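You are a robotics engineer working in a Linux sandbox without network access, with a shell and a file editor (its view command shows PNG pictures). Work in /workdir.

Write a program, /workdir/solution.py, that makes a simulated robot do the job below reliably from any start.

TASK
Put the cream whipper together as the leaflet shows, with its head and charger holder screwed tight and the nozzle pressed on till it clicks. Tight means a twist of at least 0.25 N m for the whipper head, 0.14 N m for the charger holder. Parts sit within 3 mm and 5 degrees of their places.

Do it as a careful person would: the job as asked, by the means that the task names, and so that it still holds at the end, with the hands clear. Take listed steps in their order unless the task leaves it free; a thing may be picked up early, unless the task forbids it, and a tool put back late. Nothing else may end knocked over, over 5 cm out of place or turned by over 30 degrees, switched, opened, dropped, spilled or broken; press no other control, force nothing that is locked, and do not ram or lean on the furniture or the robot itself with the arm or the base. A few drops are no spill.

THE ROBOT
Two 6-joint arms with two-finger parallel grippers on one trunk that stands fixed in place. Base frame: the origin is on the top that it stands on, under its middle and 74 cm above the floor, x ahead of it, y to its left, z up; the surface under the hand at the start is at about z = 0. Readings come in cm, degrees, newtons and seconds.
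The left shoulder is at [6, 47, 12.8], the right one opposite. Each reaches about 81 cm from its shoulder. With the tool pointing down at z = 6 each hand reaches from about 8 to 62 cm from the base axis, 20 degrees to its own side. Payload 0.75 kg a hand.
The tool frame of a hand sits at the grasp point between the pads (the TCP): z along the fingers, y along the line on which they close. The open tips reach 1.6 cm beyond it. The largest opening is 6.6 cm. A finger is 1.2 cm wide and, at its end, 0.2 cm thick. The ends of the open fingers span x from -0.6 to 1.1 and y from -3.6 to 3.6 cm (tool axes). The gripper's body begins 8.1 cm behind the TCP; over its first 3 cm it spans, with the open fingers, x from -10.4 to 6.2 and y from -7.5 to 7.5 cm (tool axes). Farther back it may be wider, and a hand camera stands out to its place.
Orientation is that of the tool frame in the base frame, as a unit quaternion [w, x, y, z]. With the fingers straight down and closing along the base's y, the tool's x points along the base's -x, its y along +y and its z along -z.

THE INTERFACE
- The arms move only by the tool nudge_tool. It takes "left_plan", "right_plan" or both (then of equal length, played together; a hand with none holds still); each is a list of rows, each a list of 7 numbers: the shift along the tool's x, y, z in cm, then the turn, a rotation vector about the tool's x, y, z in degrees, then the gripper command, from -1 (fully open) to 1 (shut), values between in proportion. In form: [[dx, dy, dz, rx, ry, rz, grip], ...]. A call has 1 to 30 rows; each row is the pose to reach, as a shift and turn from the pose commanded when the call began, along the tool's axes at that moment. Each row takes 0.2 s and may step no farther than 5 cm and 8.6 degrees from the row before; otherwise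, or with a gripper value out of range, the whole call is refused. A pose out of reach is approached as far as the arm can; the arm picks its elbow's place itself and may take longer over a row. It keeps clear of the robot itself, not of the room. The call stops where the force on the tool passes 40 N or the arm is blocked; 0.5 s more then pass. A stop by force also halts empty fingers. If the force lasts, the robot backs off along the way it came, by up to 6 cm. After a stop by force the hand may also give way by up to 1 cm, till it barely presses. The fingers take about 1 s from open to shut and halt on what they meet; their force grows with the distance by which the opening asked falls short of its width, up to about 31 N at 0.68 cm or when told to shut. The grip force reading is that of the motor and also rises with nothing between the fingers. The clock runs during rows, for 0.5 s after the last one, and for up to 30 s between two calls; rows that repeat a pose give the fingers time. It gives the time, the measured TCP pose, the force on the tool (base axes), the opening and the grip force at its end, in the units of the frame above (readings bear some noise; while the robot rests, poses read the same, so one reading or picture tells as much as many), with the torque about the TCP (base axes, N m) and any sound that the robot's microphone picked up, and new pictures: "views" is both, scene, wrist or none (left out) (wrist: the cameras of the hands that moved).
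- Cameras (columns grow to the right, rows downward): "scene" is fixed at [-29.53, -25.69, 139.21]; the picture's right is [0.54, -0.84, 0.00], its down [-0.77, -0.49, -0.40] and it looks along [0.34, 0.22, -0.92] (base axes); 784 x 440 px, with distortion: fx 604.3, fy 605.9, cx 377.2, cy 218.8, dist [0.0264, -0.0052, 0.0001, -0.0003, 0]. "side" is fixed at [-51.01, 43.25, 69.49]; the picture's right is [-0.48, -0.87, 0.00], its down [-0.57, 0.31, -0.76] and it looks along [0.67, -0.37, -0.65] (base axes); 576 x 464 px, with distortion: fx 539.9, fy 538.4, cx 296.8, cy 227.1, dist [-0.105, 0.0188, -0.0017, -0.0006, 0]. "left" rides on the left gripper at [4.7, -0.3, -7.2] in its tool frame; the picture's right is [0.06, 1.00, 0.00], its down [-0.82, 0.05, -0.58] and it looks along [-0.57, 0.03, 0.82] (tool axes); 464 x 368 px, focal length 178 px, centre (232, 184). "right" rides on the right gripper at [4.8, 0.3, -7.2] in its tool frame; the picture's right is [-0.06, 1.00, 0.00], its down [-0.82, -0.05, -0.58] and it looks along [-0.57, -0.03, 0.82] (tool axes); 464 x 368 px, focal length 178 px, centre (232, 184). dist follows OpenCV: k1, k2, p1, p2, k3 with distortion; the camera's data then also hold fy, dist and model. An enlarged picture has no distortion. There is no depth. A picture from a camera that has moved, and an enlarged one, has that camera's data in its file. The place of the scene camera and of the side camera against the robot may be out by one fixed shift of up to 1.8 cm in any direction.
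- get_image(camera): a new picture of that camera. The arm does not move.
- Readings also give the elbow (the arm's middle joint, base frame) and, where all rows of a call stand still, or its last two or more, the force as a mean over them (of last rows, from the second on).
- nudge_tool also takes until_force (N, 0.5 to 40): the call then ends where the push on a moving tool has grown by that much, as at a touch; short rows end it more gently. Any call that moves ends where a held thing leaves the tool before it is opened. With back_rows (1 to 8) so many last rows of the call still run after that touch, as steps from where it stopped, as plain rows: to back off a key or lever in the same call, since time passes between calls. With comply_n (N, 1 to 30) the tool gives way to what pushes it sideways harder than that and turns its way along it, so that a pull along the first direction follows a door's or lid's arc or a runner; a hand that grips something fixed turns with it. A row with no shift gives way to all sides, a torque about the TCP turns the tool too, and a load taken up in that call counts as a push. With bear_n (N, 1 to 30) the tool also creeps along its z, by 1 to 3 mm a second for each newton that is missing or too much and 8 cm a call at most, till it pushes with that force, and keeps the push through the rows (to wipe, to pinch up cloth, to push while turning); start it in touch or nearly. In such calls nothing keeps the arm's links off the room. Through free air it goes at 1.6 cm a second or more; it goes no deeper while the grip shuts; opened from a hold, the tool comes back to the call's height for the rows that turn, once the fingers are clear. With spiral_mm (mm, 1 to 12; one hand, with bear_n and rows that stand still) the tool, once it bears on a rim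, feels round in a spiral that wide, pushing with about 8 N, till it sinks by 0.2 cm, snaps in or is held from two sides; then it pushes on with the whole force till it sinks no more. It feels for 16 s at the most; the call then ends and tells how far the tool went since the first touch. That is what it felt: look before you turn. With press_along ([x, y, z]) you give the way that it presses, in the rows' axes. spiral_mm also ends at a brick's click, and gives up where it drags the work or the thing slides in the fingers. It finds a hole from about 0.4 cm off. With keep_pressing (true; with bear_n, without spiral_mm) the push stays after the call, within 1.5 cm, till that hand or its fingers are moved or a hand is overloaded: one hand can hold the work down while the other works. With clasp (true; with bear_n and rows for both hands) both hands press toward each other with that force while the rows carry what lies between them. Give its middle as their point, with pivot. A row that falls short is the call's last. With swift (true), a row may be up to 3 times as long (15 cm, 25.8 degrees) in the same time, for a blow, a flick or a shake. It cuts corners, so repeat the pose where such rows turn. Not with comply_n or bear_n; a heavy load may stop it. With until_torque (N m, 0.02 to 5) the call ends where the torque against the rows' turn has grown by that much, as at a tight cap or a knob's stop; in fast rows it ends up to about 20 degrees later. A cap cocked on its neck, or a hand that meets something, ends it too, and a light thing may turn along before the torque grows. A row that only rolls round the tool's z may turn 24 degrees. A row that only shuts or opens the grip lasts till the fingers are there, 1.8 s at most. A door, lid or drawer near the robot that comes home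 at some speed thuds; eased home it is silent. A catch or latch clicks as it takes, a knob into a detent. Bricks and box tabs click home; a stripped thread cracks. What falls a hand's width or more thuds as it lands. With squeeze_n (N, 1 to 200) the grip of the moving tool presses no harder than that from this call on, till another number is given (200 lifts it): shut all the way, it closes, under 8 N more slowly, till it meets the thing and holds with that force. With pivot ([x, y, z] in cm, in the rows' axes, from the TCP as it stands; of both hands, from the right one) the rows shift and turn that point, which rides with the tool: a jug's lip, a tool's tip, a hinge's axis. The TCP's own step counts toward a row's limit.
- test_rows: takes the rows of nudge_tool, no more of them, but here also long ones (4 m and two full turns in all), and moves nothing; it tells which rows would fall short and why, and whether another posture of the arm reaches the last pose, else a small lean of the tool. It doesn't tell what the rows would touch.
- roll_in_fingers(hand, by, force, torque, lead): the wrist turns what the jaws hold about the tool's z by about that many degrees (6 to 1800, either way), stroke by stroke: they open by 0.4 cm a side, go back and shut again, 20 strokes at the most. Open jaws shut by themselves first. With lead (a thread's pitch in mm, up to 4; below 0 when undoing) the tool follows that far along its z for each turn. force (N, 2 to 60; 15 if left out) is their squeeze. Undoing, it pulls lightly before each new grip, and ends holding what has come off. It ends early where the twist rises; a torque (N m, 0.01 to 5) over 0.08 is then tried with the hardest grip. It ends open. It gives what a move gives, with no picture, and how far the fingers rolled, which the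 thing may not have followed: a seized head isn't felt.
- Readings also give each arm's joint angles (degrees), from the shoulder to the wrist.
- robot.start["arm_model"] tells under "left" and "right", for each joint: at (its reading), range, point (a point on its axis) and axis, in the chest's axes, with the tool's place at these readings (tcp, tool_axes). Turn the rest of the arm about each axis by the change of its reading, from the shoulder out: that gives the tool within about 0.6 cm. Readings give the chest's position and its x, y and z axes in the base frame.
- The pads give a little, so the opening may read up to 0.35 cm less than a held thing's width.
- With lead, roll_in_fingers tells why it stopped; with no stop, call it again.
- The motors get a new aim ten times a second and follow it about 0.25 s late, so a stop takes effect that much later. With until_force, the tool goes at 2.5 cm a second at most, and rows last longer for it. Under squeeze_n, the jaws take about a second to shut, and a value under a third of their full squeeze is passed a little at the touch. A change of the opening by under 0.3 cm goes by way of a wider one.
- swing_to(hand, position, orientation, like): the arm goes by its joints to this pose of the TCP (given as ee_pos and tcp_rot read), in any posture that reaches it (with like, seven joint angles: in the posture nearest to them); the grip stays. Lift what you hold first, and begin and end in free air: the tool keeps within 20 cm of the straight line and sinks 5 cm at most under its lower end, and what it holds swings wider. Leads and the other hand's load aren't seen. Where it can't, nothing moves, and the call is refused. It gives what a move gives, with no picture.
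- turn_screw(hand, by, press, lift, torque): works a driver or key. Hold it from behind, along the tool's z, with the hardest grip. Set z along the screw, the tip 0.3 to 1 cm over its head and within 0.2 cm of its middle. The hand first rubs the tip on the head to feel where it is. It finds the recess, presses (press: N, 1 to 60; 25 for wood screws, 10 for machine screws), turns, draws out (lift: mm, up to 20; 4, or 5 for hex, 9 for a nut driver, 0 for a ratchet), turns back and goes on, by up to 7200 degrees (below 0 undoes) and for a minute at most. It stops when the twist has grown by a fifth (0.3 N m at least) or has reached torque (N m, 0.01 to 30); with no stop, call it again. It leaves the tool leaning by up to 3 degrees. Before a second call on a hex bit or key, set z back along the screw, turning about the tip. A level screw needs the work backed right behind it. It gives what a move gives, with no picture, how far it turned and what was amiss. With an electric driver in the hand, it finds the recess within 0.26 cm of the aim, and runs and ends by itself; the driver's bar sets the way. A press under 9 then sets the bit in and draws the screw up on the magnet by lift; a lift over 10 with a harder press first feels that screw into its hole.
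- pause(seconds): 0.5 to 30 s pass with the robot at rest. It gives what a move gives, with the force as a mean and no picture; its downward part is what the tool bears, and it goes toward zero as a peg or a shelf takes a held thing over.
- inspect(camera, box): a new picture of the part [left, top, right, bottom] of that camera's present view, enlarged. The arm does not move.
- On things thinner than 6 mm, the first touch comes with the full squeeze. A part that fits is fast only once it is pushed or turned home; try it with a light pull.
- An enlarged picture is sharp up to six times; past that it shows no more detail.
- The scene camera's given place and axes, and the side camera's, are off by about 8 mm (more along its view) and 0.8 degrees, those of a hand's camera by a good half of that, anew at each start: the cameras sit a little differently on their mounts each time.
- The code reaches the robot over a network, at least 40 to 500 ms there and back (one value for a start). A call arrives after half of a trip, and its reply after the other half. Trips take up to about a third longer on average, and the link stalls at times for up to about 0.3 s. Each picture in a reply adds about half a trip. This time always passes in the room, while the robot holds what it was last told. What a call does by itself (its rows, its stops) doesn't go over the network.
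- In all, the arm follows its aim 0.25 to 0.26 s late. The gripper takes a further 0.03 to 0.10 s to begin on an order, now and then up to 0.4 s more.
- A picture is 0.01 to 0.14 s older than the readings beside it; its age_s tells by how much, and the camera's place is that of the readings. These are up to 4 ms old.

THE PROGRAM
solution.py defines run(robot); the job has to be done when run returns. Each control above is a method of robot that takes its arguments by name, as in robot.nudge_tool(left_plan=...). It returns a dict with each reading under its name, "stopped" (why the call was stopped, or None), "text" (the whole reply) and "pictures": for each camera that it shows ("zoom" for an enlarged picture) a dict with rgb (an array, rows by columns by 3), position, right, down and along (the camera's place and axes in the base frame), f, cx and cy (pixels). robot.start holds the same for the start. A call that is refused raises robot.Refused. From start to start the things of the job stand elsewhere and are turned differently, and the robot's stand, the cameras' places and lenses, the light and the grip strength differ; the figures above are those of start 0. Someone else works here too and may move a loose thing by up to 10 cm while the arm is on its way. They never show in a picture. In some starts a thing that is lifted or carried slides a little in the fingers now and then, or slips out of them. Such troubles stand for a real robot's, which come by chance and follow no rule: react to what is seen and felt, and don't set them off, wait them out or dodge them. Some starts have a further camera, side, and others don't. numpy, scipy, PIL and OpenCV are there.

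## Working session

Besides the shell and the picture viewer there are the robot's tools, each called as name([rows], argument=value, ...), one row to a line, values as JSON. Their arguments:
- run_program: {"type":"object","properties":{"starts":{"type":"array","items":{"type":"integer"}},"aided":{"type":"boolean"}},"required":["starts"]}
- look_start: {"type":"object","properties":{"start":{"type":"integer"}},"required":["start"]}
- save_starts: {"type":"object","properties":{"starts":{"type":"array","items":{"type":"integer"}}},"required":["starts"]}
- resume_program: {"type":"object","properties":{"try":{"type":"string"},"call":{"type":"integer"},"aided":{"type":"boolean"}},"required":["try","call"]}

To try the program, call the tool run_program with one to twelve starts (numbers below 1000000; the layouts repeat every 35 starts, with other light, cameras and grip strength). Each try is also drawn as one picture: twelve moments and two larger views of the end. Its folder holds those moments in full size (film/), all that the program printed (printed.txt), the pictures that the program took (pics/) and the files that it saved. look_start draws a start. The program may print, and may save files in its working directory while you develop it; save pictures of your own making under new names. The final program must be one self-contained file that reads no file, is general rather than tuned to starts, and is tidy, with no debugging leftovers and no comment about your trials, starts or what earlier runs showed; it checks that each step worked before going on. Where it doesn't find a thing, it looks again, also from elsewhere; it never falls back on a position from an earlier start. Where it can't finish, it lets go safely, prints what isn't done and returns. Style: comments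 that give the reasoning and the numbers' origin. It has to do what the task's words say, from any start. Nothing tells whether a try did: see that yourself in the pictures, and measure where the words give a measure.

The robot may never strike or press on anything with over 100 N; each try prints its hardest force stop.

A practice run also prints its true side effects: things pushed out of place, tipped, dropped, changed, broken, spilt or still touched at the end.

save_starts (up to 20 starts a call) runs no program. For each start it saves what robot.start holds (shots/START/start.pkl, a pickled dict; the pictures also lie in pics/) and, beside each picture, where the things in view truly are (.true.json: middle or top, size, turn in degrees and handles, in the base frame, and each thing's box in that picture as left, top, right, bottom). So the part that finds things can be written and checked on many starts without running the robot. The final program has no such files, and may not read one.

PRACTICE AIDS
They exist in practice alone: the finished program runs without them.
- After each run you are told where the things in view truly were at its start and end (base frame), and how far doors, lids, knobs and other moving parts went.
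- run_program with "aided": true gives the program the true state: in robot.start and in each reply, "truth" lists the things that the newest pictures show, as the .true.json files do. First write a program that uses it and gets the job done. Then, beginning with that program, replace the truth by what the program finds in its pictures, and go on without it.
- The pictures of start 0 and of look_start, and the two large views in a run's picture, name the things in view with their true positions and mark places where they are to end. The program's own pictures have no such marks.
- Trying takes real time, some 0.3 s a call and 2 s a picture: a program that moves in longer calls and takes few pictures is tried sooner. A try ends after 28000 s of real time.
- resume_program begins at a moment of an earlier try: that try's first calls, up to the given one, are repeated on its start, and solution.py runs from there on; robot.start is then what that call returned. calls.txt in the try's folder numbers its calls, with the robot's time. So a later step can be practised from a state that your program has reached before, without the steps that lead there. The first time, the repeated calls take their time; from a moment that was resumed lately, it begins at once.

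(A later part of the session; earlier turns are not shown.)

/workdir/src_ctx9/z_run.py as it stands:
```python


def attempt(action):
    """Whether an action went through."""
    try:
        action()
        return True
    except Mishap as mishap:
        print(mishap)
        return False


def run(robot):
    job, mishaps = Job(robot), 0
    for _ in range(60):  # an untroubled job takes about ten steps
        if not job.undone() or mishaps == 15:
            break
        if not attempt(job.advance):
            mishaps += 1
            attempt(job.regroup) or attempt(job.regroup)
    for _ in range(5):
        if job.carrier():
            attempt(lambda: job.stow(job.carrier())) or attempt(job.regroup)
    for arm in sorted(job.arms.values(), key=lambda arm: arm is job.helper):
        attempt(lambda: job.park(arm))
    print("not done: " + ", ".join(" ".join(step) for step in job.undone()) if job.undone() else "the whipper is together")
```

```bash
cd /workdir; cat src/j_job.py src/z_run.py
```

```text
# ---------------------------------------------------------------- the job

# Where the right hand looks from (x, y, heading); the left one mirrors them. The first three calibrate the arm.
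LOOKOUTS = ((16, -29, 90), (9, -18, 30), (22, -15, 150), (-3, -22, 115), (14, -19, -40), (4, -18, -150), (22, -4, 60))


class Job:
    """The leaflet's steps. Each begins from what is known at the time, so after a mishap it can simply begin again."""

    def __init__(self, robot):
        survey = Survey()
        self.robot, self.arms = robot, {side: Arm(robot, side, survey) for side in SHOULDER}
        self.eyes = Eyes(robot, survey, self.arms)
        self.plan = Planner(self.arms, self.eyes)
        self.calibrated = False
        self.worker = self.site = None  # the arm that turns and presses, and where the bottle stood when it was chosen
        self.helper = self.way_out = None  # the arm that holds the bottle just now, and the poses by which it came
        self.turned = {name: 0.0 for name in THREADS}
        self.idle = {name: [0.05] * 3 for name in THREADS}  # torque readings while a part ran freely: friction
        self.fast = set()  # the parts that are tight or clicked home

    def undone(self):
        steps = [("gasket", "in"), ("head", "on"), ("head", "tight"), ("charger", "in"), ("holder", "on"),
                 ("holder", "tight"), ("nozzle", "home")]
        return [(name, state) for name, state in steps
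                if name not in (self.fast if state in ("tight", "home") else self.eyes.built)]

    def report(self):
        if self.undone():
            print("not done: " + ", ".join(" ".join(step) for step in self.undone()))
        elif self.eyes.top in self.eyes.lost():
            print("the whipper was put together, but is no longer seen standing")
        else:
            print("the whipper is together")

    def carrier(self):
        return next((arm for arm in self.arms.values() if arm.load), None)

    def advance(self):
        """Do the next step, or what is needed before it."""
        name, state = self.undone()[0]
        lost, arm = self.eyes.lost(), self.carrier()
        if not self.calibrated:
            self.take_stock()
        elif arm and not (arm.load == name and arm.firm and arm in self.plan.fitters(name, self.worker)):
            self.plan.useless.append((arm, arm.load, arm.hold))
            self.stow(arm)
        elif name in lost or self.eyes.top in lost:
            self.seek(name, self.eyes.top)
        elif self.site is None or norm(self.eyes.pose("bottle").p - self.site) > 2:
            self.choose_site()
        elif state == "tight":
            self.screw(name)
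        else:
            self.bring(name)

    # ------------------------------------------------------------ getting about

    def route(self, arm, goal):
        if np.abs(arm.angles - goal).max() > 1.5:
            arm.swing(self.plan.room(arm, self.eyes.things()).route(goal))

    def travel(self, arm, pose, like=PARK):
        """Round everything to a pose, with the wrist bent as in like."""
        goal = arm.solve([pose], like)
        if goal is None or not bent(goal[0], like):
            raise Mishap(f"a pose is out of the {arm.side} arm's reach")
        if home(arm.angles) is not like:
            self.park(arm)
            arm.flip()
        self.route(arm, goal[0])

    def park(self, *arms):
        for arm in arms:
            if arm is self.helper:
                self.release()
            self.route(arm, home(arm.angles))

    def lookouts(self, arm):
        """Level hand poses over the table, with their headings."""
        mirror = -1 if arm.side == "left" else 1
        return [Pose((x, mirror * y, 0), hand(mirror * heading)) for x, y, heading in LOOKOUTS]

    def look_from(self, arm, lookout):
        room = self.plan.room(arm, self.eyes.things())
        for pose in (lookout.moved(24 * UP), lookout.moved(31 * UP)):
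            if room.gap(arm.solve([pose], PARK), OPEN) > 3.5:  # so far may an arm be off before it is calibrated
                self.travel(arm, pose)
                self.eyes.look(arm)
                return

    def take_stock(self):
        self.park(*self.arms.values())
        self.eyes.scan()
        for arm in self.arms.values():
            for lookout in self.lookouts(arm)[:3]:
                self.look_from(arm, lookout)
            self.park(arm)
        self.calibrated = True
        if self.eyes.lost():
            self.seek(*self.eyes.lost())

    def seek(self, *names):
        """Look for things with the fixed cameras, then with the hands from all round, beginning where they were last."""
        def missing():
            return [name for name in self.eyes.lost() if name in names]

        self.park(*self.arms.values())
        self.eyes.scan()
        last = next((self.eyes.upset[name].p for name in missing() if name in self.eyes.upset), np.zeros(3))
        for arm in sorted(self.arms.values(), key=lambda arm: norm(last - SHOULDER[arm.side])):
            for lookout in sorted(self.lookouts(arm), key=lambda pose: norm(pose((-10, 0, 0)) - last)):
                if missing():
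                    self.look_from(arm, lookout)
            self.park(arm)
        if missing():
            name = missing()[-1]
            if name in SEATS and name == self.eyes.top and name not in self.fast:
                self.eyes.remove(name)  # it may have come off, so the whipper is next sought without it
            raise Mishap(f"the {name} is nowhere to be seen")

    def choose_site(self):
        self.park(*self.arms.values())
        self.worker, spot = self.plan.site(self.eyes.things())
        if spot is not None:
            if self.carrier():
                return self.stow(self.carrier())
            way = self.plan.fetch("bottle", self.eyes.things(), self.arms.values(), spot=spot)
            self.pick(way)
            self.put(way.arm, spot)
        self.site = self.eyes.pose("bottle").p
        print(f"the {self.worker.side} arm builds the whipper at {self.site[:2].round()}")

    # ------------------------------------------------------------ taking and setting down

    def close_on(self, arm, name):
        arm.shut()
        if abs(arm.width - GRIPS[name].width) > 0.25:
            self.eyes.forget(name)
            raise Mishap(f"the fingers closed to {arm.width:.1f} cm, which is not the {name}")

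    def pick(self, way):
        name, arm, eyes, grip = way.name, way.arm, self.eyes, GRIPS[way.name]
        planned, slant = eyes.pose(name), -way.tool.axis[2]
        near = (SHAPES[name].height - grip.height + 1.4) / slant  # the tips just clear of its top

        def tool(back=0.0):
            return backed(grasp(name, eyes.pose(name), way.tool.R), back)

        self.plan.failed.append((arm, way.tool))  # till it has worked
        self.park(*[other for other in self.arms.values() if other not in (arm, self.helper)])
        self.travel(arm, tool(way.hover))
        arm.open(opening_for(name))
        for back in (way.hover, near):
            arm.go(tool(back), within=0.6 if back > near else 0.15)
            if lies(planned) and name in LYING:  # the view is mostly too flat to place it, but the pads will roll it into line
                eyes.look(arm)
            else:
                eyes.sight(arm, name)
            room, change = self.plan.room(arm, without(eyes.things(), name)), planned.inv() @ eyes.pose(name)
            if (norm(change.p) > 1.5 or room.gap(arm.solve(line(arm.tool, tool())), arm.width) < 0.2
                    or angle_between(change.axis, UP) > 10 or name == "head" and abs(change.yaw) > 10):
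                raise Mishap(f"the {name} has to be taken another way")
        arm.go(tool(near), within=0.12)
        arm.go(tool(), step=1.0, within=0.1)
        self.close_on(arm, name)
        self.plan.failed.pop()
        hold = arm.tool.inv() @ eyes.pose(name)
        arm.load, arm.firm, arm.balks = name, True, 0
        square, pinch = between(hold.axis, hold.axis * (1, 0, 1)) @ hold.R, hold(grip.height * UP) * (1, 0, 1)
        arm.hold = Pose(pinch, square) @ Pose(-grip.height * UP)  # the pads have centred and squared it
        if name in SEATS and name in eyes.built:
            eyes.remove(name)
        eyes.forget(name)
        eyes.in_hand(arm, eyes.take(arm.side), fresh=True)
        arm.go(arm.tool.moved(2 * UP), step=0.7)
        eyes.look(arm)
        if arm.hold.inv()(PAD)[2] > grip.limit:
            arm.firm = False
            raise Mishap(f"the {name} hangs too low in the fingers to be carried")
        arm.go(arm.tool.moved((way.hover * slant - 2) * UP))

    def let_go(self, arm, name):
        arm.open(opening_for(name))
        arm.back_off()

    def taken(self, spot, name):
        solids = self.eyes.obstacles(self.eyes.things())
        return any(solid.distance(pose.inv()(spot + 0.5 * UP)) < SHAPES[name].radius + 0.5 for solid, pose in solids)

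    def put(self, arm, spot):
        """Carry the load to a spot of the table and set it down there."""
        cost, heading = self.plan.setting(arm, arm.load, arm.hold, self.eyes.things(), spot=spot)
        if cost == np.inf:
            raise Mishap(f"the {arm.load} can't be put down there")
        self.travel(arm, carrying(footing(arm.load, arm.hold), heading, spot + 10 * UP))
        self.eyes.look(arm)
        if self.taken(spot, arm.load):
            raise Mishap(f"the spot for the {arm.load} is taken")
        self.set_down(arm, heading, spot)

    def set_down(self, arm, heading, spot):
        name, eyes, foot = arm.load, self.eyes, footing(arm.load, arm.hold)
        arm.go(carrying(foot, heading, spot + np.clip(arm.tool(foot.p)[2], 0.3, 1.2) * UP), step=1.5)
        for depth in (0.05, 0.2, 0.35):  # the joints' friction may leave it hanging a little above the table
            arm.go(carrying(foot, heading, spot - depth * UP), step=0.3, touching=True)
            if arm.tool(foot.p)[2] < 0.08 + 0.1 * (name == "gasket"):  # the tips that hold it may meet the table first
                break
        arm.relax()
        eyes.expect(name, resting(name, arm.carried), 0.2)
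        self.let_go(arm, name)
        if crosswise(arm.hold):
            eyes.forget(name)  # it may roll
        else:
            eyes.sight(arm, name)

    def stow(self, arm):
        """Set the load on the table: straight below if it is still low, else on a free spot nearby."""
        foot, things = arm.tool @ footing(arm.load, arm.hold), self.eyes.things()
        if foot.p[2] < 4 and angle_between(foot.axis, UP) < 30 and not self.taken(foot.p * (1, 1, 0), arm.load):
            return self.set_down(arm, bearing(arm.tool.R[:, 1]) - 90, foot.p * (1, 1, 0))
        spots = sorted(self.plan.free_spots(things, 6), key=lambda spot: norm(spot - foot.p))[:60:3]
        if not spots:
            raise Mishap(f"there is no spot for the {arm.load}")
        self.put(arm, min(spots, key=lambda spot: self.plan.setting(arm, arm.load, arm.hold, things, spot=spot)[0]
                          + norm(spot - foot.p) / 10))

    def bring(self, name):
        """Fetch a part and set it on the whipper, or first on a spot of the table from which that is easier."""
        if not self.carrier():
            things, worker = self.eyes.things(), self.worker
            way = self.plan.delivery(name, things, worker)
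            if not way:
                self.site = None if name == "gasket" else self.site  # so far the bottle can be moved out of the way
                raise Mishap(f"the {name} can't be brought to the whipper")
            if self.helper:
                meanwhile = self.plan.fetch(name, things, [worker], beside=self.helper.angles)
                if meanwhile and meanwhile.cost < way.cost + 1:
                    way = meanwhile
                else:
                    self.park(worker, self.helper)
            self.pick(way)
            if way.spot is not None:
                return self.put(way.arm, way.spot)
        if name == "nozzle":
            self.steady()
        self.mount(self.carrier(), name)

    # ------------------------------------------------------------ putting a part on the whipper

    def mount(self, arm, name):
        eyes, seat, planned = self.eyes, SEATS[name], arm.hold
        cost, heading = self.plan.setting(arm, name, arm.hold, eyes.things())
        if cost == np.inf:
            arm.firm = False
            raise Mishap(f"the {name} can't be set on as it is held")

        def tool(z, aside=0.05):  # the hand camera's slanted view places a seat 0.5 mm too near
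            return carrying(arm.hold, heading, seat_point(name, eyes.things(), z), aside)

        def height():
            return arm.carried.p[2] - eyes.built[seat.on]

        self.plan.failed.append((arm, tool(seat.rest)))  # till it has worked
        aside = peek(name, arm.hold, eyes.things(), heading)
        self.travel(arm, tool(seat.over + 3, aside))
        eyes.look(arm)
        arm.go(tool(seat.over + 1.2, aside), within=0.3)
        eyes.sight(arm, "gasket" if name == "head" else seat.on)
        if angle_between(arm.hold.axis, planned.axis) > 5:
            raise Mishap(f"the {name} has to be set on another way")
        if name == "head":
            eyes.expect("bottle", Pose(eyes.pose("gasket").p * (1, 1, 0)), 0.05)
        arm.go(tool(seat.over + 0.7), within=0.07)
        # Short steps, for as long as the part follows them, keep the force under about 8 N wherever it lands.
        # The tips that hold the gasket meet the rim before it does.
        lowest = seat.rest + 0.1 if name == "gasket" else seat.rest - 0.3
        for z in np.linspace(seat.over + 0.7, lowest, int((seat.over + 0.7 - lowest) / 0.45) + 2)[1:]:
            arm.go(tool(z), step=0.2, touching=True)
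            if height() > z + 0.45:
                break
        if height() > seat.rest + seat.slack:
            arm.balks += 1
            arm.firm = arm.balks < 2 + (name == "charger")
            raise Mishap(f"the {name} stopped {height() - seat.rest:.1f} cm above its seat")
        if name == "nozzle":
            self.press(arm, tool(seat.rest))
        self.plan.failed.pop()
        z = eyes.built[seat.on] + seat.rest - 0.55 * (name == "nozzle")
        eyes.add(name, Pose((*seat_point(name, eyes.things(), 0)[:2], z), spin(arm.carried.yaw)))
        self.turned[name] = 0.0
        self.let_go(arm, name)
        if name not in eyes.look(arm) and name not in self.fast:
            eyes.remove(name)
            raise Mishap(f"the {name} does not show in its seat")
        if name == "gasket":
            self.settle(arm)

    def settle(self, arm):
        """A gasket that was 1.5 mm off hangs with one edge on the rim. The shut fingers draw it to its low side."""
        eyes, above = self.eyes, arm.tool
        for reach in (1.15, 1.3, 1.45):  # the hole's radius, less the fingers', and a little more each time
            self.travel(arm, self.plan.viewpoint(arm, eyes.pose("gasket")(GASKET.height * UP)))
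            axis = eyes.gasket_axis(arm)
            if angle_between(axis, UP) < 4:  # hanging, it leans by 5 degrees or more
                return
            print(f"the gasket sits askew by {angle_between(axis, UP):.0f} degrees")
            self.travel(arm, above)
            eyes.sight(arm, "gasket")
            inside = Pose(eyes.pose("bottle").p + 13.9 * UP, above.R) @ Pose((-0.28, 0, 0.7 - TIP))
            arm.shut()
            arm.go(inside.moved(2 * UP), within=0.1)
            for pose in (inside, inside.moved(reach * unit(axis * (1, 1, 0))), inside, inside.moved(2 * UP)):
                arm.go(pose, step=0.3, touching=True)
            arm.go(above)
            arm.open()
            eyes.loosen()

    def press(self, arm, seated):
        """Push the nozzle down, a little harder each time, till it is heard to click.

        The soft arm buckles under the push and would leave the nozzle leaning, so it is steered back over the stem.
        """
        force, steer, after = 4, np.zeros(3), 0
        while force <= 30 and after < 5:
            miss = (seated.p - arm.tool.p) * (1, 1, 0)
            if after and norm(miss) < 0.07:
                break
            steer += 0.7 * miss
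            goal = seated.moved(steer + (arm.tool.p[2] - 0.1 - seated.p[2]) * UP)
            arm.follow(arm.solve([goal]), push=-force * UP, rest=1)
            if "snap" in arm.reply["text"] or "click" in arm.reply["text"]:
                self.fast.add("nozzle")
            after += "nozzle" in self.fast
            force += 0 if after else 2
        arm.relax()
        if "nozzle" not in self.fast:
            arm.firm = False
            raise Mishap("the nozzle did not click")

    # ------------------------------------------------------------ holding the bottle and screwing

    def steady(self):
        """The other arm takes the bottle from the side, as it would otherwise spin or tip."""
        if self.helper:
            return
        arm, eyes = self.plan.other(self.worker), self.eyes
        self.park(self.worker)
        cost, heading = self.plan.steadying(arm, eyes.things())
        if cost == np.inf:
            self.site = None
            raise Mishap("the bottle can't be held where it stands")
        arm.open()
        self.travel(arm, stance(eyes.pose("bottle"), heading)[0], READY)
        for i in (1, 2):
            arm.go(stance(eyes.pose("bottle"), heading)[i], within=0.3)
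            eyes.sight_flank(arm)
        poses = stance(eyes.pose("bottle"), heading)
        arm.go(backed(poses[3], 4.5), within=0.1)
        self.helper, self.way_out = arm, poses[2::-1]
        arm.go(poses[3], step=0.7)
        arm.shut()
        eyes.loosen()
        if abs(arm.width - 6) > 0.3:
            raise Mishap("the fingers did not close on the bottle")

    def release(self):
        arm, self.helper = self.helper, None
        arm.open()
        for pose in self.way_out:
            arm.go(pose, step=1.2)
        self.eyes.loosen()

    def screw(self, name):
        """Turn a part down its thread stroke by stroke, until the wrist feels the twist asked for."""
        arm, eyes, thread = self.worker, self.eyes, THREADS[name]
        self.steady()
        clear = SHAPES[name].height - GRIPS[name].height + 1.3
        outward = bearing(eyes.pose(name).p - SHOULDER[arm.side])

        def tool(lift):  # as far back as the wrist can roll, with the fingers beside the lever
            poses = [grasp(name, eyes.pose(name), hand(outward + back)) for back in range(160, -30, -5)]
            return next(pose for pose in poses if name != "head" or misses_lever(pose, eyes.pose(name))).moved(lift * UP)

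        self.travel(arm, tool(clear + 2))
        arm.open(opening_for(name))
        above = True
        while name not in self.fast:
            if self.turned[name] > thread.travel + 400:
                raise Mishap(f"the {name} does not get tight")
            if above:
                arm.go(tool(clear), within=0.3)
                eyes.sight(arm, name)
                arm.go(tool(clear), within=0.1)
            arm.go(tool(0), step=1.0, within=0.1)
            self.close_on(arm, name)
            before = arm.angles[5]
            try:
                twist = self.stroke(arm, name)
            finally:
                turned = arm.angles[5] - before
                self.turned[name] += turned
            seat = SEATS[name]
            z = eyes.built[seat.on] + seat.rest - thread.lead * min(self.turned[name], thread.travel) / 360
            eyes.add(name, Pose((*eyes.pose(name).p[:2], z), spin(eyes.pose(name).yaw - turned)))
            if twist >= thread.enough:
                if self.turned[name] < thread.travel - 150:
                    raise Mishap(f"the {name} jams before it is down")
                self.fast.add(name)
            arm.open(opening_for(name))
            above = name == "head" or name in self.fast
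            arm.go(arm.tool.moved(clear * above * UP), step=1.2)
            if name not in self.fast:  # the roll back is longer than half a turn, so it goes by the joints
                arm.swing(arm.solve([tool(clear * above)], PARK))
        eyes.look(arm)

    def stroke(self, arm, name):
        """Roll as far as the wrist goes or until the part is tight; returns by how much the twist has grown (N m).

        Past its seat the head gains 0.065 N m a degree and soon squirts out of the pads. So the roll goes by single
        steps, each with a reading: at its beginning, where the seat is due, and wherever the twist has begun to grow.
        """
        thread, start, roll, axis, width = THREADS[name], arm.tool, arm.angles[5], self.eyes.pose(name).p, arm.width

        def roll_through(degrees, **options):  # about the part's own axis, sinking with the thread
            poses = [Pose(axis - thread.lead * d / 360 * UP, spin(-d)) @ Pose(-axis) @ start for d in degrees]
            return arm.follow(arm.solve(poses), touching=True, **options)

        end, due = 160 - roll, thread.travel - 15 - self.turned[name]
        done, wary, grown = 0.0, 5.0, [0.0]
        while done < end + 10 * (grown[-1] > 0.07):
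            if done >= wary and grown[-1] < 0.07 and not due <= done < due + 40:
                goal, step = (min(due, end), 7.5) if done < due else (end, 2.5)
                if roll_through([*np.arange(done + step, goal, step), goal], until_torque=0.13):
                    done = goal
                else:
                    done = arm.angles[5] - roll
                    wary = done + 12
                continue
            done += np.clip((thread.aim - grown[-1]) / thread.slope, 1, 3)
            roll_through([done])
            twist = (arm.twist + arm.pause().twist) / 2
            grown.append(twist - np.median(self.idle[name]))
            if grown[-1] < 0.07:
                self.idle[name].append(twist)
            slipping = arm.width < width - 0.05 or max(grown[-2:]) < max(grown)
            if grown[-1] >= thread.aim or slipping and max(grown) > 0.6 * thread.aim:
                break
        arm.relax()
        return max(grown)

    # ------------------------------------------------------------ mishaps

    def regroup(self):
        """Free the hands from whatever they touch, keeping a part that is still held."""
        for name, pose in self.eyes.things().items():
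            if lies(pose):  # it rolls at a touch
                self.eyes.forget(name)
        for arm in self.arms.values():
            if arm is self.helper:
                continue
            if arm.load and arm.pause().width < GRIPS[arm.load].width - 0.6:
                arm.load = None
            if not arm.load:
                arm.open(max(arm.width + 2, 4))
                if arm.tool.p[2] < 24:
                    arm.back_off()
            elif arm.load in SEATS and SEATS[arm.load].on in self.eyes.marks:
                seat = SEATS[arm.load]
                below = seat_point(arm.load, self.eyes.things(), seat.over + 2) - arm.carried.p
                if norm(below[:2]) < 2 and below[2] > 0:
                    arm.go(arm.tool.moved(below[2] * UP), step=1.0)


def attempt(action, *arguments):
    """Whether an action went through. Whatever stops it, the hands must still be freed and parked."""
    try:
        action(*arguments)
        return True
    except Exception as trouble:
        print(trouble if isinstance(trouble, Mishap) else repr(trouble))
        return False


def run(robot):
    job, mishaps = Job(robot), 0
    for _ in range(60):  # an untroubled job takes about ten steps
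        if not job.undone() or mishaps == 15:
            break
        if not attempt(job.advance):
            mishaps += 1
            attempt(job.regroup) or attempt(job.regroup)
    for _ in range(5):
        if job.carrier() and not attempt(job.stow, job.carrier()):
            attempt(job.regroup)
    for arm in sorted(job.arms.values(), key=lambda arm: arm is job.helper):
        attempt(job.park, arm)
    attempt(job.eyes.scan)
    job.report()
```

```bash
cd /workdir; cat src/i_plan.py
```

```text
# ---------------------------------------------------------------- choosing how to do it

HEADINGS = range(0, 360, 15)
Fetch = namedtuple("Fetch", "cost name arm tool hover spot")  # spot: where on the table it goes; None: on the whipper
# What it costs to stand a part on the table and take it anew. The charger stands on its neck and tips easily.
DETOUR = dict(gasket=2.0, head=1.2, charger=5.0, holder=2.0, nozzle=1.2)


def hand(heading, lean=0):
    """Fingers down and the hand camera looking toward the heading; with lean, the fingers point a little that way."""
    return spin(heading) @ pitch(180 - lean)


def leans(name, pose):
    """The angles at which a part may be held: from its axis if it is a tall one that lies, else from the vertical.

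    A tall part that has toppled needs a quarter turn, for which the hand leans back as far as its motor clears the table.
    Failing that, it is held crosswise and laid down the right way round first. For a flat one, see footing.
    """
    if lies(pose) and name in LYING:
        return -38, -45, 52, -55, 60, 90, -90, -72, 72, -110, 110, -130
    if fallen(pose):
        return [lean for lean in (0, -18, -36, -40) if angle_between(pose.axis, UP) + lean < 105 or lean < -30]
    return 0, 15, -15, 30, -30, 45, -45


def turnings(name, pose, lean):
    """The tool's orientations at one lean that have the fingers close across the part's axis."""
    if lies(pose) and name in LYING:
        return [pose.R @ hand(180 * (lean < 0), lean)]
    return [hand(heading, lean) for heading in (HEADINGS if abs(pose.axis[2]) > 0.97 else [bearing(pose.axis)])]


def crosswise(hold):
    """Whether the hand can't stand the part upright."""
    return hold.axis[2] > -0.4


def footing(name, hold):
    """What a held part is set down on: its foot, or if it is held crosswise, the place under its middle.

    A flat part is then stood on its rim, with the hand leaning forward till its camera nears the table, and tips onto its
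    foot when it is let go. A head that lay upside down only gets onto its side that way, and needs a second go.
    """
    if not crosswise(hold):
        return hold
    if name in LYING:
        return hold @ lying(name, MID, 0).inv()
    level = Pose(hold(SHAPES[name].middle), pitch(59 - 180))
    return level @ Pose((level.inv() @ hold)(hoops((SHAPES[name].radius, 0)))[:, 2].min() * UP)


def slant_cost(lean):
    """Leaning pads let a part creep, and leaning back brings the hand's motor down."""
    return (lean / 28) ** 2 + 0.3 * (lean < 0)


def grasp(name, pose, R):
    """The tool pose, turned as R, that has the pads' middle on the part's axis."""
    grip, raised = GRIPS[name], 0.5 * (name == "gasket" and upturned(pose))  # so that the tips clear the table
    return Pose(pose(grip.height * UP) + raised * UP, R) @ Pose((-TIP_X, 0, grip.depth - TIP))


def opening_for(name):
    return min(OPEN, GRIPS[name].width + 2.2)


def misses_lever(tool, head):
    """The lever points along the head's y; from 20 degrees before its x to 60 after, the open fingers pass it."""
    return abs(wrap(bearing(tool.R[:, 1]) - head.yaw - 20, 180)) <= 30


def upright(hold, heading):
    """The tool's orientation, with this heading, at which the part that it holds stands upright."""
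    R = between(pitch(180) @ hold.axis, UP) @ pitch(180)
    return spin(heading + 90 - bearing(R[:, 1])) @ R


def carrying(hold, heading, foot, aside=0.0):
    """The tool pose that has the part upright with its foot at a point, or that far beyond it along the heading."""
    R = upright(hold, heading)
    return Pose(foot + aside * spin(heading)[:, 0] - R @ hold.p, R)


def peek(name, hold, things, heading):
    """How far beyond its seat a part is held at first. The nozzle needs that only if the holder is on the camera's side.

    It is less if the hand leans, as a seat past x = 5.4 in the tool frame would run off the hand camera's picture.
    """
    if name == "nozzle" and abs(wrap(heading - things["head"].yaw)) < 90:
        return 0.0
    seat = SEATS[name]
    below = hold((SHAPES[seat.on].height - seat.over - 1.2) * UP)
    return min(seat.aside, (5.4 - below[0]) / -hold.axis[2])


def stance(bottle, heading):
    """The way to a side grip: down before the bottle, then in. The hand's motor is on top, its camera underneath.

    The tips pass the axis by 0.8 cm only, as the fingers' roots are too narrow for the bottle.
    """
    return [Pose(bottle.p + spin(heading) @ vec(-back, 0, z), spin(heading) @ pitch(95))
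            for back, z in ((10, 20), (9, 13), (7, 7.5), (0.8, 7.5))]


def without(things, *names):
    return {name: pose for name, pose in things.items() if name not in names}


class Planner:
    """Geometry only: which arm takes a part and how, and where the whipper is built. things maps names to poses."""

    def __init__(self, arms, eyes):
        self.arms, self.eyes = arms, eyes
        self.failed = []  # (arm, tool pose) of the takings and settings that went wrong, so that others are tried first
        self.useless = []  # (arm, name, hold) of the parts that had to be put back

    def other(self, arm):
        return next(other for other in self.arms.values() if other is not arm)

    def room(self, arm, things, beside=None):
        """beside: the other arm's joint angles, if not its present ones."""
        other = self.other(arm)
        return Room(arm, self.eyes.obstacles(things) + [(Balls(other.balls(other.angles if beside is None else beside, OPEN)), Pose())])

    @staticmethod
    def cost(room, poses, opening, least=0.5, like=PARK, elbow=28):
        """Low for a run of poses that is well clear of everything and far from the joints' limits; inf if it can't be.

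        At an elbow reading of 28 degrees the arm has 1 cm of reach left; beyond 145 it is too stiff to touch gently.
        """
        path = room.arm.solve(poses, like)
        if path is None or not all(a[2] > elbow and abs(a[5]) < 165 and bent(a, like) for a in path):
            return np.inf
        gap, elbows = room.gap(path, opening), np.array(path)[:, 2]
        strain = (abs(path[0][5]) / 240 + abs(path[0][3]) / 120 + max(0, 25 - min(abs(a[4]) for a in path)) / 10
                  + max(0, 42 - elbows.min()) / 30 + max(0, elbows.max() - 145) / 8)
        return np.inf if gap < least else 1.2 * max(0.0, least + 1.3 - gap) + strain

    def misgiving(self, arm, tool, axis):
        """A surcharge for each failure at this place with this axis of the tool pointing the same way."""
        return 1.5 * sum(other is arm and norm(pose.p - tool.p) < 1.5 and angle_between(pose.R[:, axis], tool.R[:, axis]) < 12
                         for other, pose in self.failed)

    def takings(self, arm, name, things, lean, beside):
        """The ways to take a part at one lean, best first. The hand comes from above the bottle's height if it can."""
        room, pose, ways = self.room(arm, without(things, name), beside), things[name], []
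        for R in turnings(name, pose, lean):
            tool = grasp(name, pose, R)
            if name == "head" and not (fallen(pose) or misses_lever(tool, pose)):
                continue
            for extra, height in ((0, 16), (0.5, 10)):
                rise = max(height - GRIPS[name].height, 10 if name == "bottle" else 5)
                hover = rise / -tool.axis[2]
                cost = self.cost(room, [tool.moved(rise * UP), *[backed(tool, f * hover) for f in (1, 0.6, 0.3, 0)],
                                        tool.moved(rise / 2 * UP)], opening_for(name))
                if cost < np.inf:
                    ways.append(Fetch(cost + extra + slant_cost(lean) + self.misgiving(arm, tool, 2), name, arm, tool, hover, None))
                    break
        return sorted(ways, key=lambda way: way.cost)

    def setting(self, arm, name, hold, things, beside=None, spot=None):
        """(cost, heading) of the best way to put a held part on the whipper, or on a spot of the table."""
        room = self.room(arm, things if spot is not None else without(things, "gasket", "charger", *["bottle"] * (name in ("gasket", "head"))), beside)
        least, elbow = (0.3, 28) if arm.load else (0.55, 38)  # a plan keeps a reserve, as no part sits quite as planned
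        repeats = sum(other is arm and part == name and angle_between(held.axis, hold.axis) < 7 for other, part, held in self.useless)

        def way(heading):
            if spot is not None:
                poses = [carrying(footing(name, hold), heading, spot + z * UP) for z in (10, 5, 0)]
            else:
                seat = SEATS[name]
                poses = [carrying(hold, heading, seat_point(name, things, z), aside)
                         for z, aside in ((seat.over + 3, peek(name, hold, things, heading)), (seat.over + 1, 0), (seat.rest, 0))]
            cost = self.cost(room, poses + [backed(poses[-1], 6)], opening_for(name), least, elbow=elbow)
            cost += self.misgiving(arm, poses[-1], 1) + 1.5 * max(0, repeats - 1) * (spot is None)
            if crosswise(hold) and name in LYING and cost < np.inf:  # what counts is whether it can then be taken aslant
                onward = self.takings(arm, name, {**things, name: resting(name, poses[-1] @ hold)}, -38, beside)
                cost += onward[0].cost if onward else 20
            return cost, heading

        return (np.inf, 0) if crosswise(hold) and spot is None else min(way(heading) for heading in HEADINGS)

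    def fetch(self, name, things, arms, beside=PARK, spot=None):
        """The best way for one of these arms to take a part and set it on the whipper, or on a spot; None if none."""
        best = Fetch(np.inf, name, None, None, None, None)
        for lean in leans(name, things[name]):
            again = slant_cost(lean) * (spot is None)  # the lean tells once more where the part has to fit
            for arm in arms if slant_cost(lean) + again < best.cost else ():
                for way in self.takings(arm, name, things, lean, beside)[:1]:
                    if way.cost + again < best.cost:
                        cost, _ = self.setting(arm, name, way.tool.inv() @ things[name], without(things, name), beside, spot)
                        best = min(best, way._replace(cost=way.cost + again + cost, spot=spot), key=lambda way: way.cost)
        return best if best.arm else None

    def easiest(self, arm, name, things):
        """The least cost for this arm of merely taking a part."""
        best = np.inf
        for lean in leans(name, things[name]):
            if slant_cost(lean) < best:
                best = min([best] + [way.cost for way in self.takings(arm, name, things, lean, PARK)])
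        return best

    def fitters(self, name, worker):
        """The arms that may put a part on. The nozzle is pressed on while the other arm holds the bottle."""
        return [worker] if name == "nozzle" else [worker, self.other(worker)]

    def relay(self, name, things, worker):
        """The best way to stand a part where it is easier to take, with the cost of going on from there; or None."""
        rest, choices = without(things, name), []
        spots = self.free_spots(rest, 3.5)
        for giver in self.arms.values():
            def guess(spot):  # best at 42 cm from both shoulders, with room all round
                return (max(abs(norm(spot - SHOULDER[arm.side]) - 42) for arm in (giver, worker)) / 3
                        + max(0, 14 - norm(spot - things["bottle"].p)) + max(0, 10 - min(norm(pose.p - spot) for pose in rest.values())))

            found = 0
            for spot in sorted(spots, key=guess)[:30:2] if self.easiest(giver, name, things) < np.inf else ():
                onward = self.fetch(name, dict(rest, **{name: Pose(spot, spin(things[name].yaw))}), self.fitters(name, worker))
                way = onward and self.fetch(name, things, [giver], spot=spot)
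                if way:
                    choices.append(way._replace(cost=way.cost + onward.cost + DETOUR[name]))
                    found += 1
                if found == 3:
                    break
        return min(choices, key=lambda way: way.cost, default=None)

    def clearing(self, name, things):
        """The best way to move a loose part that hems this one in to a roomy spot; or None."""
        ways = []
        for other in [other for other in things if other in SEATS and other != name and other not in self.eyes.built]:
            rest = without(things, other)
            if min(self.easiest(arm, name, rest) for arm in self.arms.values()) < np.inf:
                spots = [spot for spot in self.free_spots(rest, 5) if norm(spot - things[name].p) > 14]
                for spot in sorted(spots, key=lambda spot: norm(spot - things[other].p))[:20:4]:
                    ways.append(self.fetch(other, things, self.arms.values(), spot=spot))
        return min(filter(None, ways), key=lambda way: way.cost + DETOUR[way.name], default=None)

    def delivery(self, name, things, worker):
        """The best way to bring a part to the whipper, or a stage nearer to it; or None."""
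        ways = [self.fetch(name, things, self.fitters(name, worker))]
        if not ways[0] or ways[0].cost > DETOUR[name] + 1.5:
            ways.append(self.relay(name, things, worker))
        if not any(ways) and min(self.easiest(arm, name, things) for arm in self.arms.values()) == np.inf:
            return self.clearing(name, things)
        return min(filter(None, ways), key=lambda way: way.cost, default=None)

    def viewpoint(self, arm, point):
        """A level hand pose from which its camera sees a point 39 degrees aslant, as a tilt hardly shows from above."""
        room = self.room(arm, self.eyes.things())
        return min((Pose(point + spin(heading) @ vec(-6, 0, 6), hand(heading)) for heading in HEADINGS),
                   key=lambda pose: self.cost(room, [pose], OPEN) + norm(turn_of(pose.R @ arm.tool.R.T)) / 90)

    def screwing(self, worker, things):
        """The cost for this arm of turning parts on the bottle: 300 degrees of roll at the head's and holder's heights."""
        bottle = things["bottle"].p
        outward = bearing(bottle - SHOULDER[worker.side])
        poses = [Pose(bottle + spin(outward) @ vec(out, 0, z), hand(outward + way * turned))
                 for out, z, way in ((0, 14, 1), (1.4, 26.5, -1)) for turned in range(-150, 151, 50)]
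        return self.cost(self.room(worker, without(things, "bottle", *SEATS), PARK), poses, OPEN, 1.5)

    def steadying(self, helper, things, beside=None):
        """(cost, heading) of the best side grip on the bottle."""
        room, bottle = self.room(helper, without(things, *self.eyes.built), beside), things["bottle"]
        straight = bearing(bottle.p - SHOULDER[helper.side])
        return min((self.cost(room, stance(bottle, straight + off), OPEN, 1.0, READY) + abs(off) / 60, straight + off)
                   for off in range(-70, 71, 10))

    def free_spots(self, things, apart):
        """Spots of the table that lie this far from all things and 8 cm from its edge."""
        spots = grid(np.arange(2, 36, 2), np.arange(-26, 27, 2))
        for solid, pose in self.eyes.obstacles(things):
            spots = spots[solid.distance(pose.inv()(spots + 0.5 * UP)) > apart]
        return spots[self.eyes.table.distance(spots) < -8] if self.eyes.table else spots

    def effort(self, worker, things):
        """The cost of the rest of the job, with the bottle where it is in things and this arm doing the turning."""
        helper = self.other(worker)
        total = self.screwing(worker, things)
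        if total < np.inf:
            total += self.steadying(helper, without(things, "gasket", "head"), PARK)[0]
        head = Pose(things["bottle"].p + 12 * UP, spin(bearing(things["bottle"].p - SHOULDER[worker.side])))
        for name in SEATS:
            if total == np.inf or name in self.eyes.built:
                continue
            if name in things:
                way = self.fetch(name, things, self.fitters(name, worker))
                cost = way.cost + 0.5 * (way.arm is helper) if way else 30
                if cost > DETOUR[name] + 2:  # 2 stands for a relay's other three moves
                    cost = min(cost, min(self.easiest(arm, name, things) for arm in (worker, helper)) + DETOUR[name] + 2)
                total += cost
            things = without(things, name)
            if name in ("head", "holder"):
                things[name] = head if name == "head" else things["head"] @ Pose((*INLET, SEATS[name].rest))
        return total

    def site(self, things):
        """(worker, spot): the arm that turns the parts, and where the bottle should stand (None: where it is)."""
        choices = [(np.inf if lies(things["bottle"]) else self.effort(arm, things), arm, None) for arm in self.arms.values()]
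        if "gasket" not in self.eyes.built:
            rest = without(things, "bottle")

            def guess(arm, spot):  # best at 40 cm from the shoulder, with the parts in reach and room all round
                shared = norm(spot - SHOULDER[self.other(arm).side]) < 60
                far = sum(0.8 if shared and name != "nozzle" else 2 for name in rest
                          if name in SEATS and norm(rest[name].p - SHOULDER[arm.side]) > 62)
                near = min(norm(pose.p - spot) for pose in rest.values())
                return abs(norm(spot - SHOULDER[arm.side]) - 42) / 5 + far + max(0, 12 - near) / 2

            ranked = sorted(((arm, spot) for arm in self.arms.values() for spot in self.free_spots(rest, 5)),
                            key=lambda choice: guess(*choice))
            tried = []
            for arm, spot in ranked:
                if len(tried) == 7 or min(choice[0] for choice in choices) < 6:
                    break
                there = dict(rest, bottle=Pose(spot))
                if any(arm is other and norm(spot - place) < 4 for other, place in tried) or self.screwing(arm, there) > 1.5:
                    continue
                cost = self.effort(arm, there)
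                way = cost < np.inf and self.fetch("bottle", dict(rest, bottle=things["bottle"]), self.arms.values(), spot=spot)
                if way:
                    tried.append((arm, spot))
                    choices.append((cost + way.cost + 3, arm, spot))
        cost, arm, spot = min(choices, key=lambda choice: choice[0])
        if cost == np.inf:
            raise Mishap("there is no place to build the whipper")
        return arm, spot
```

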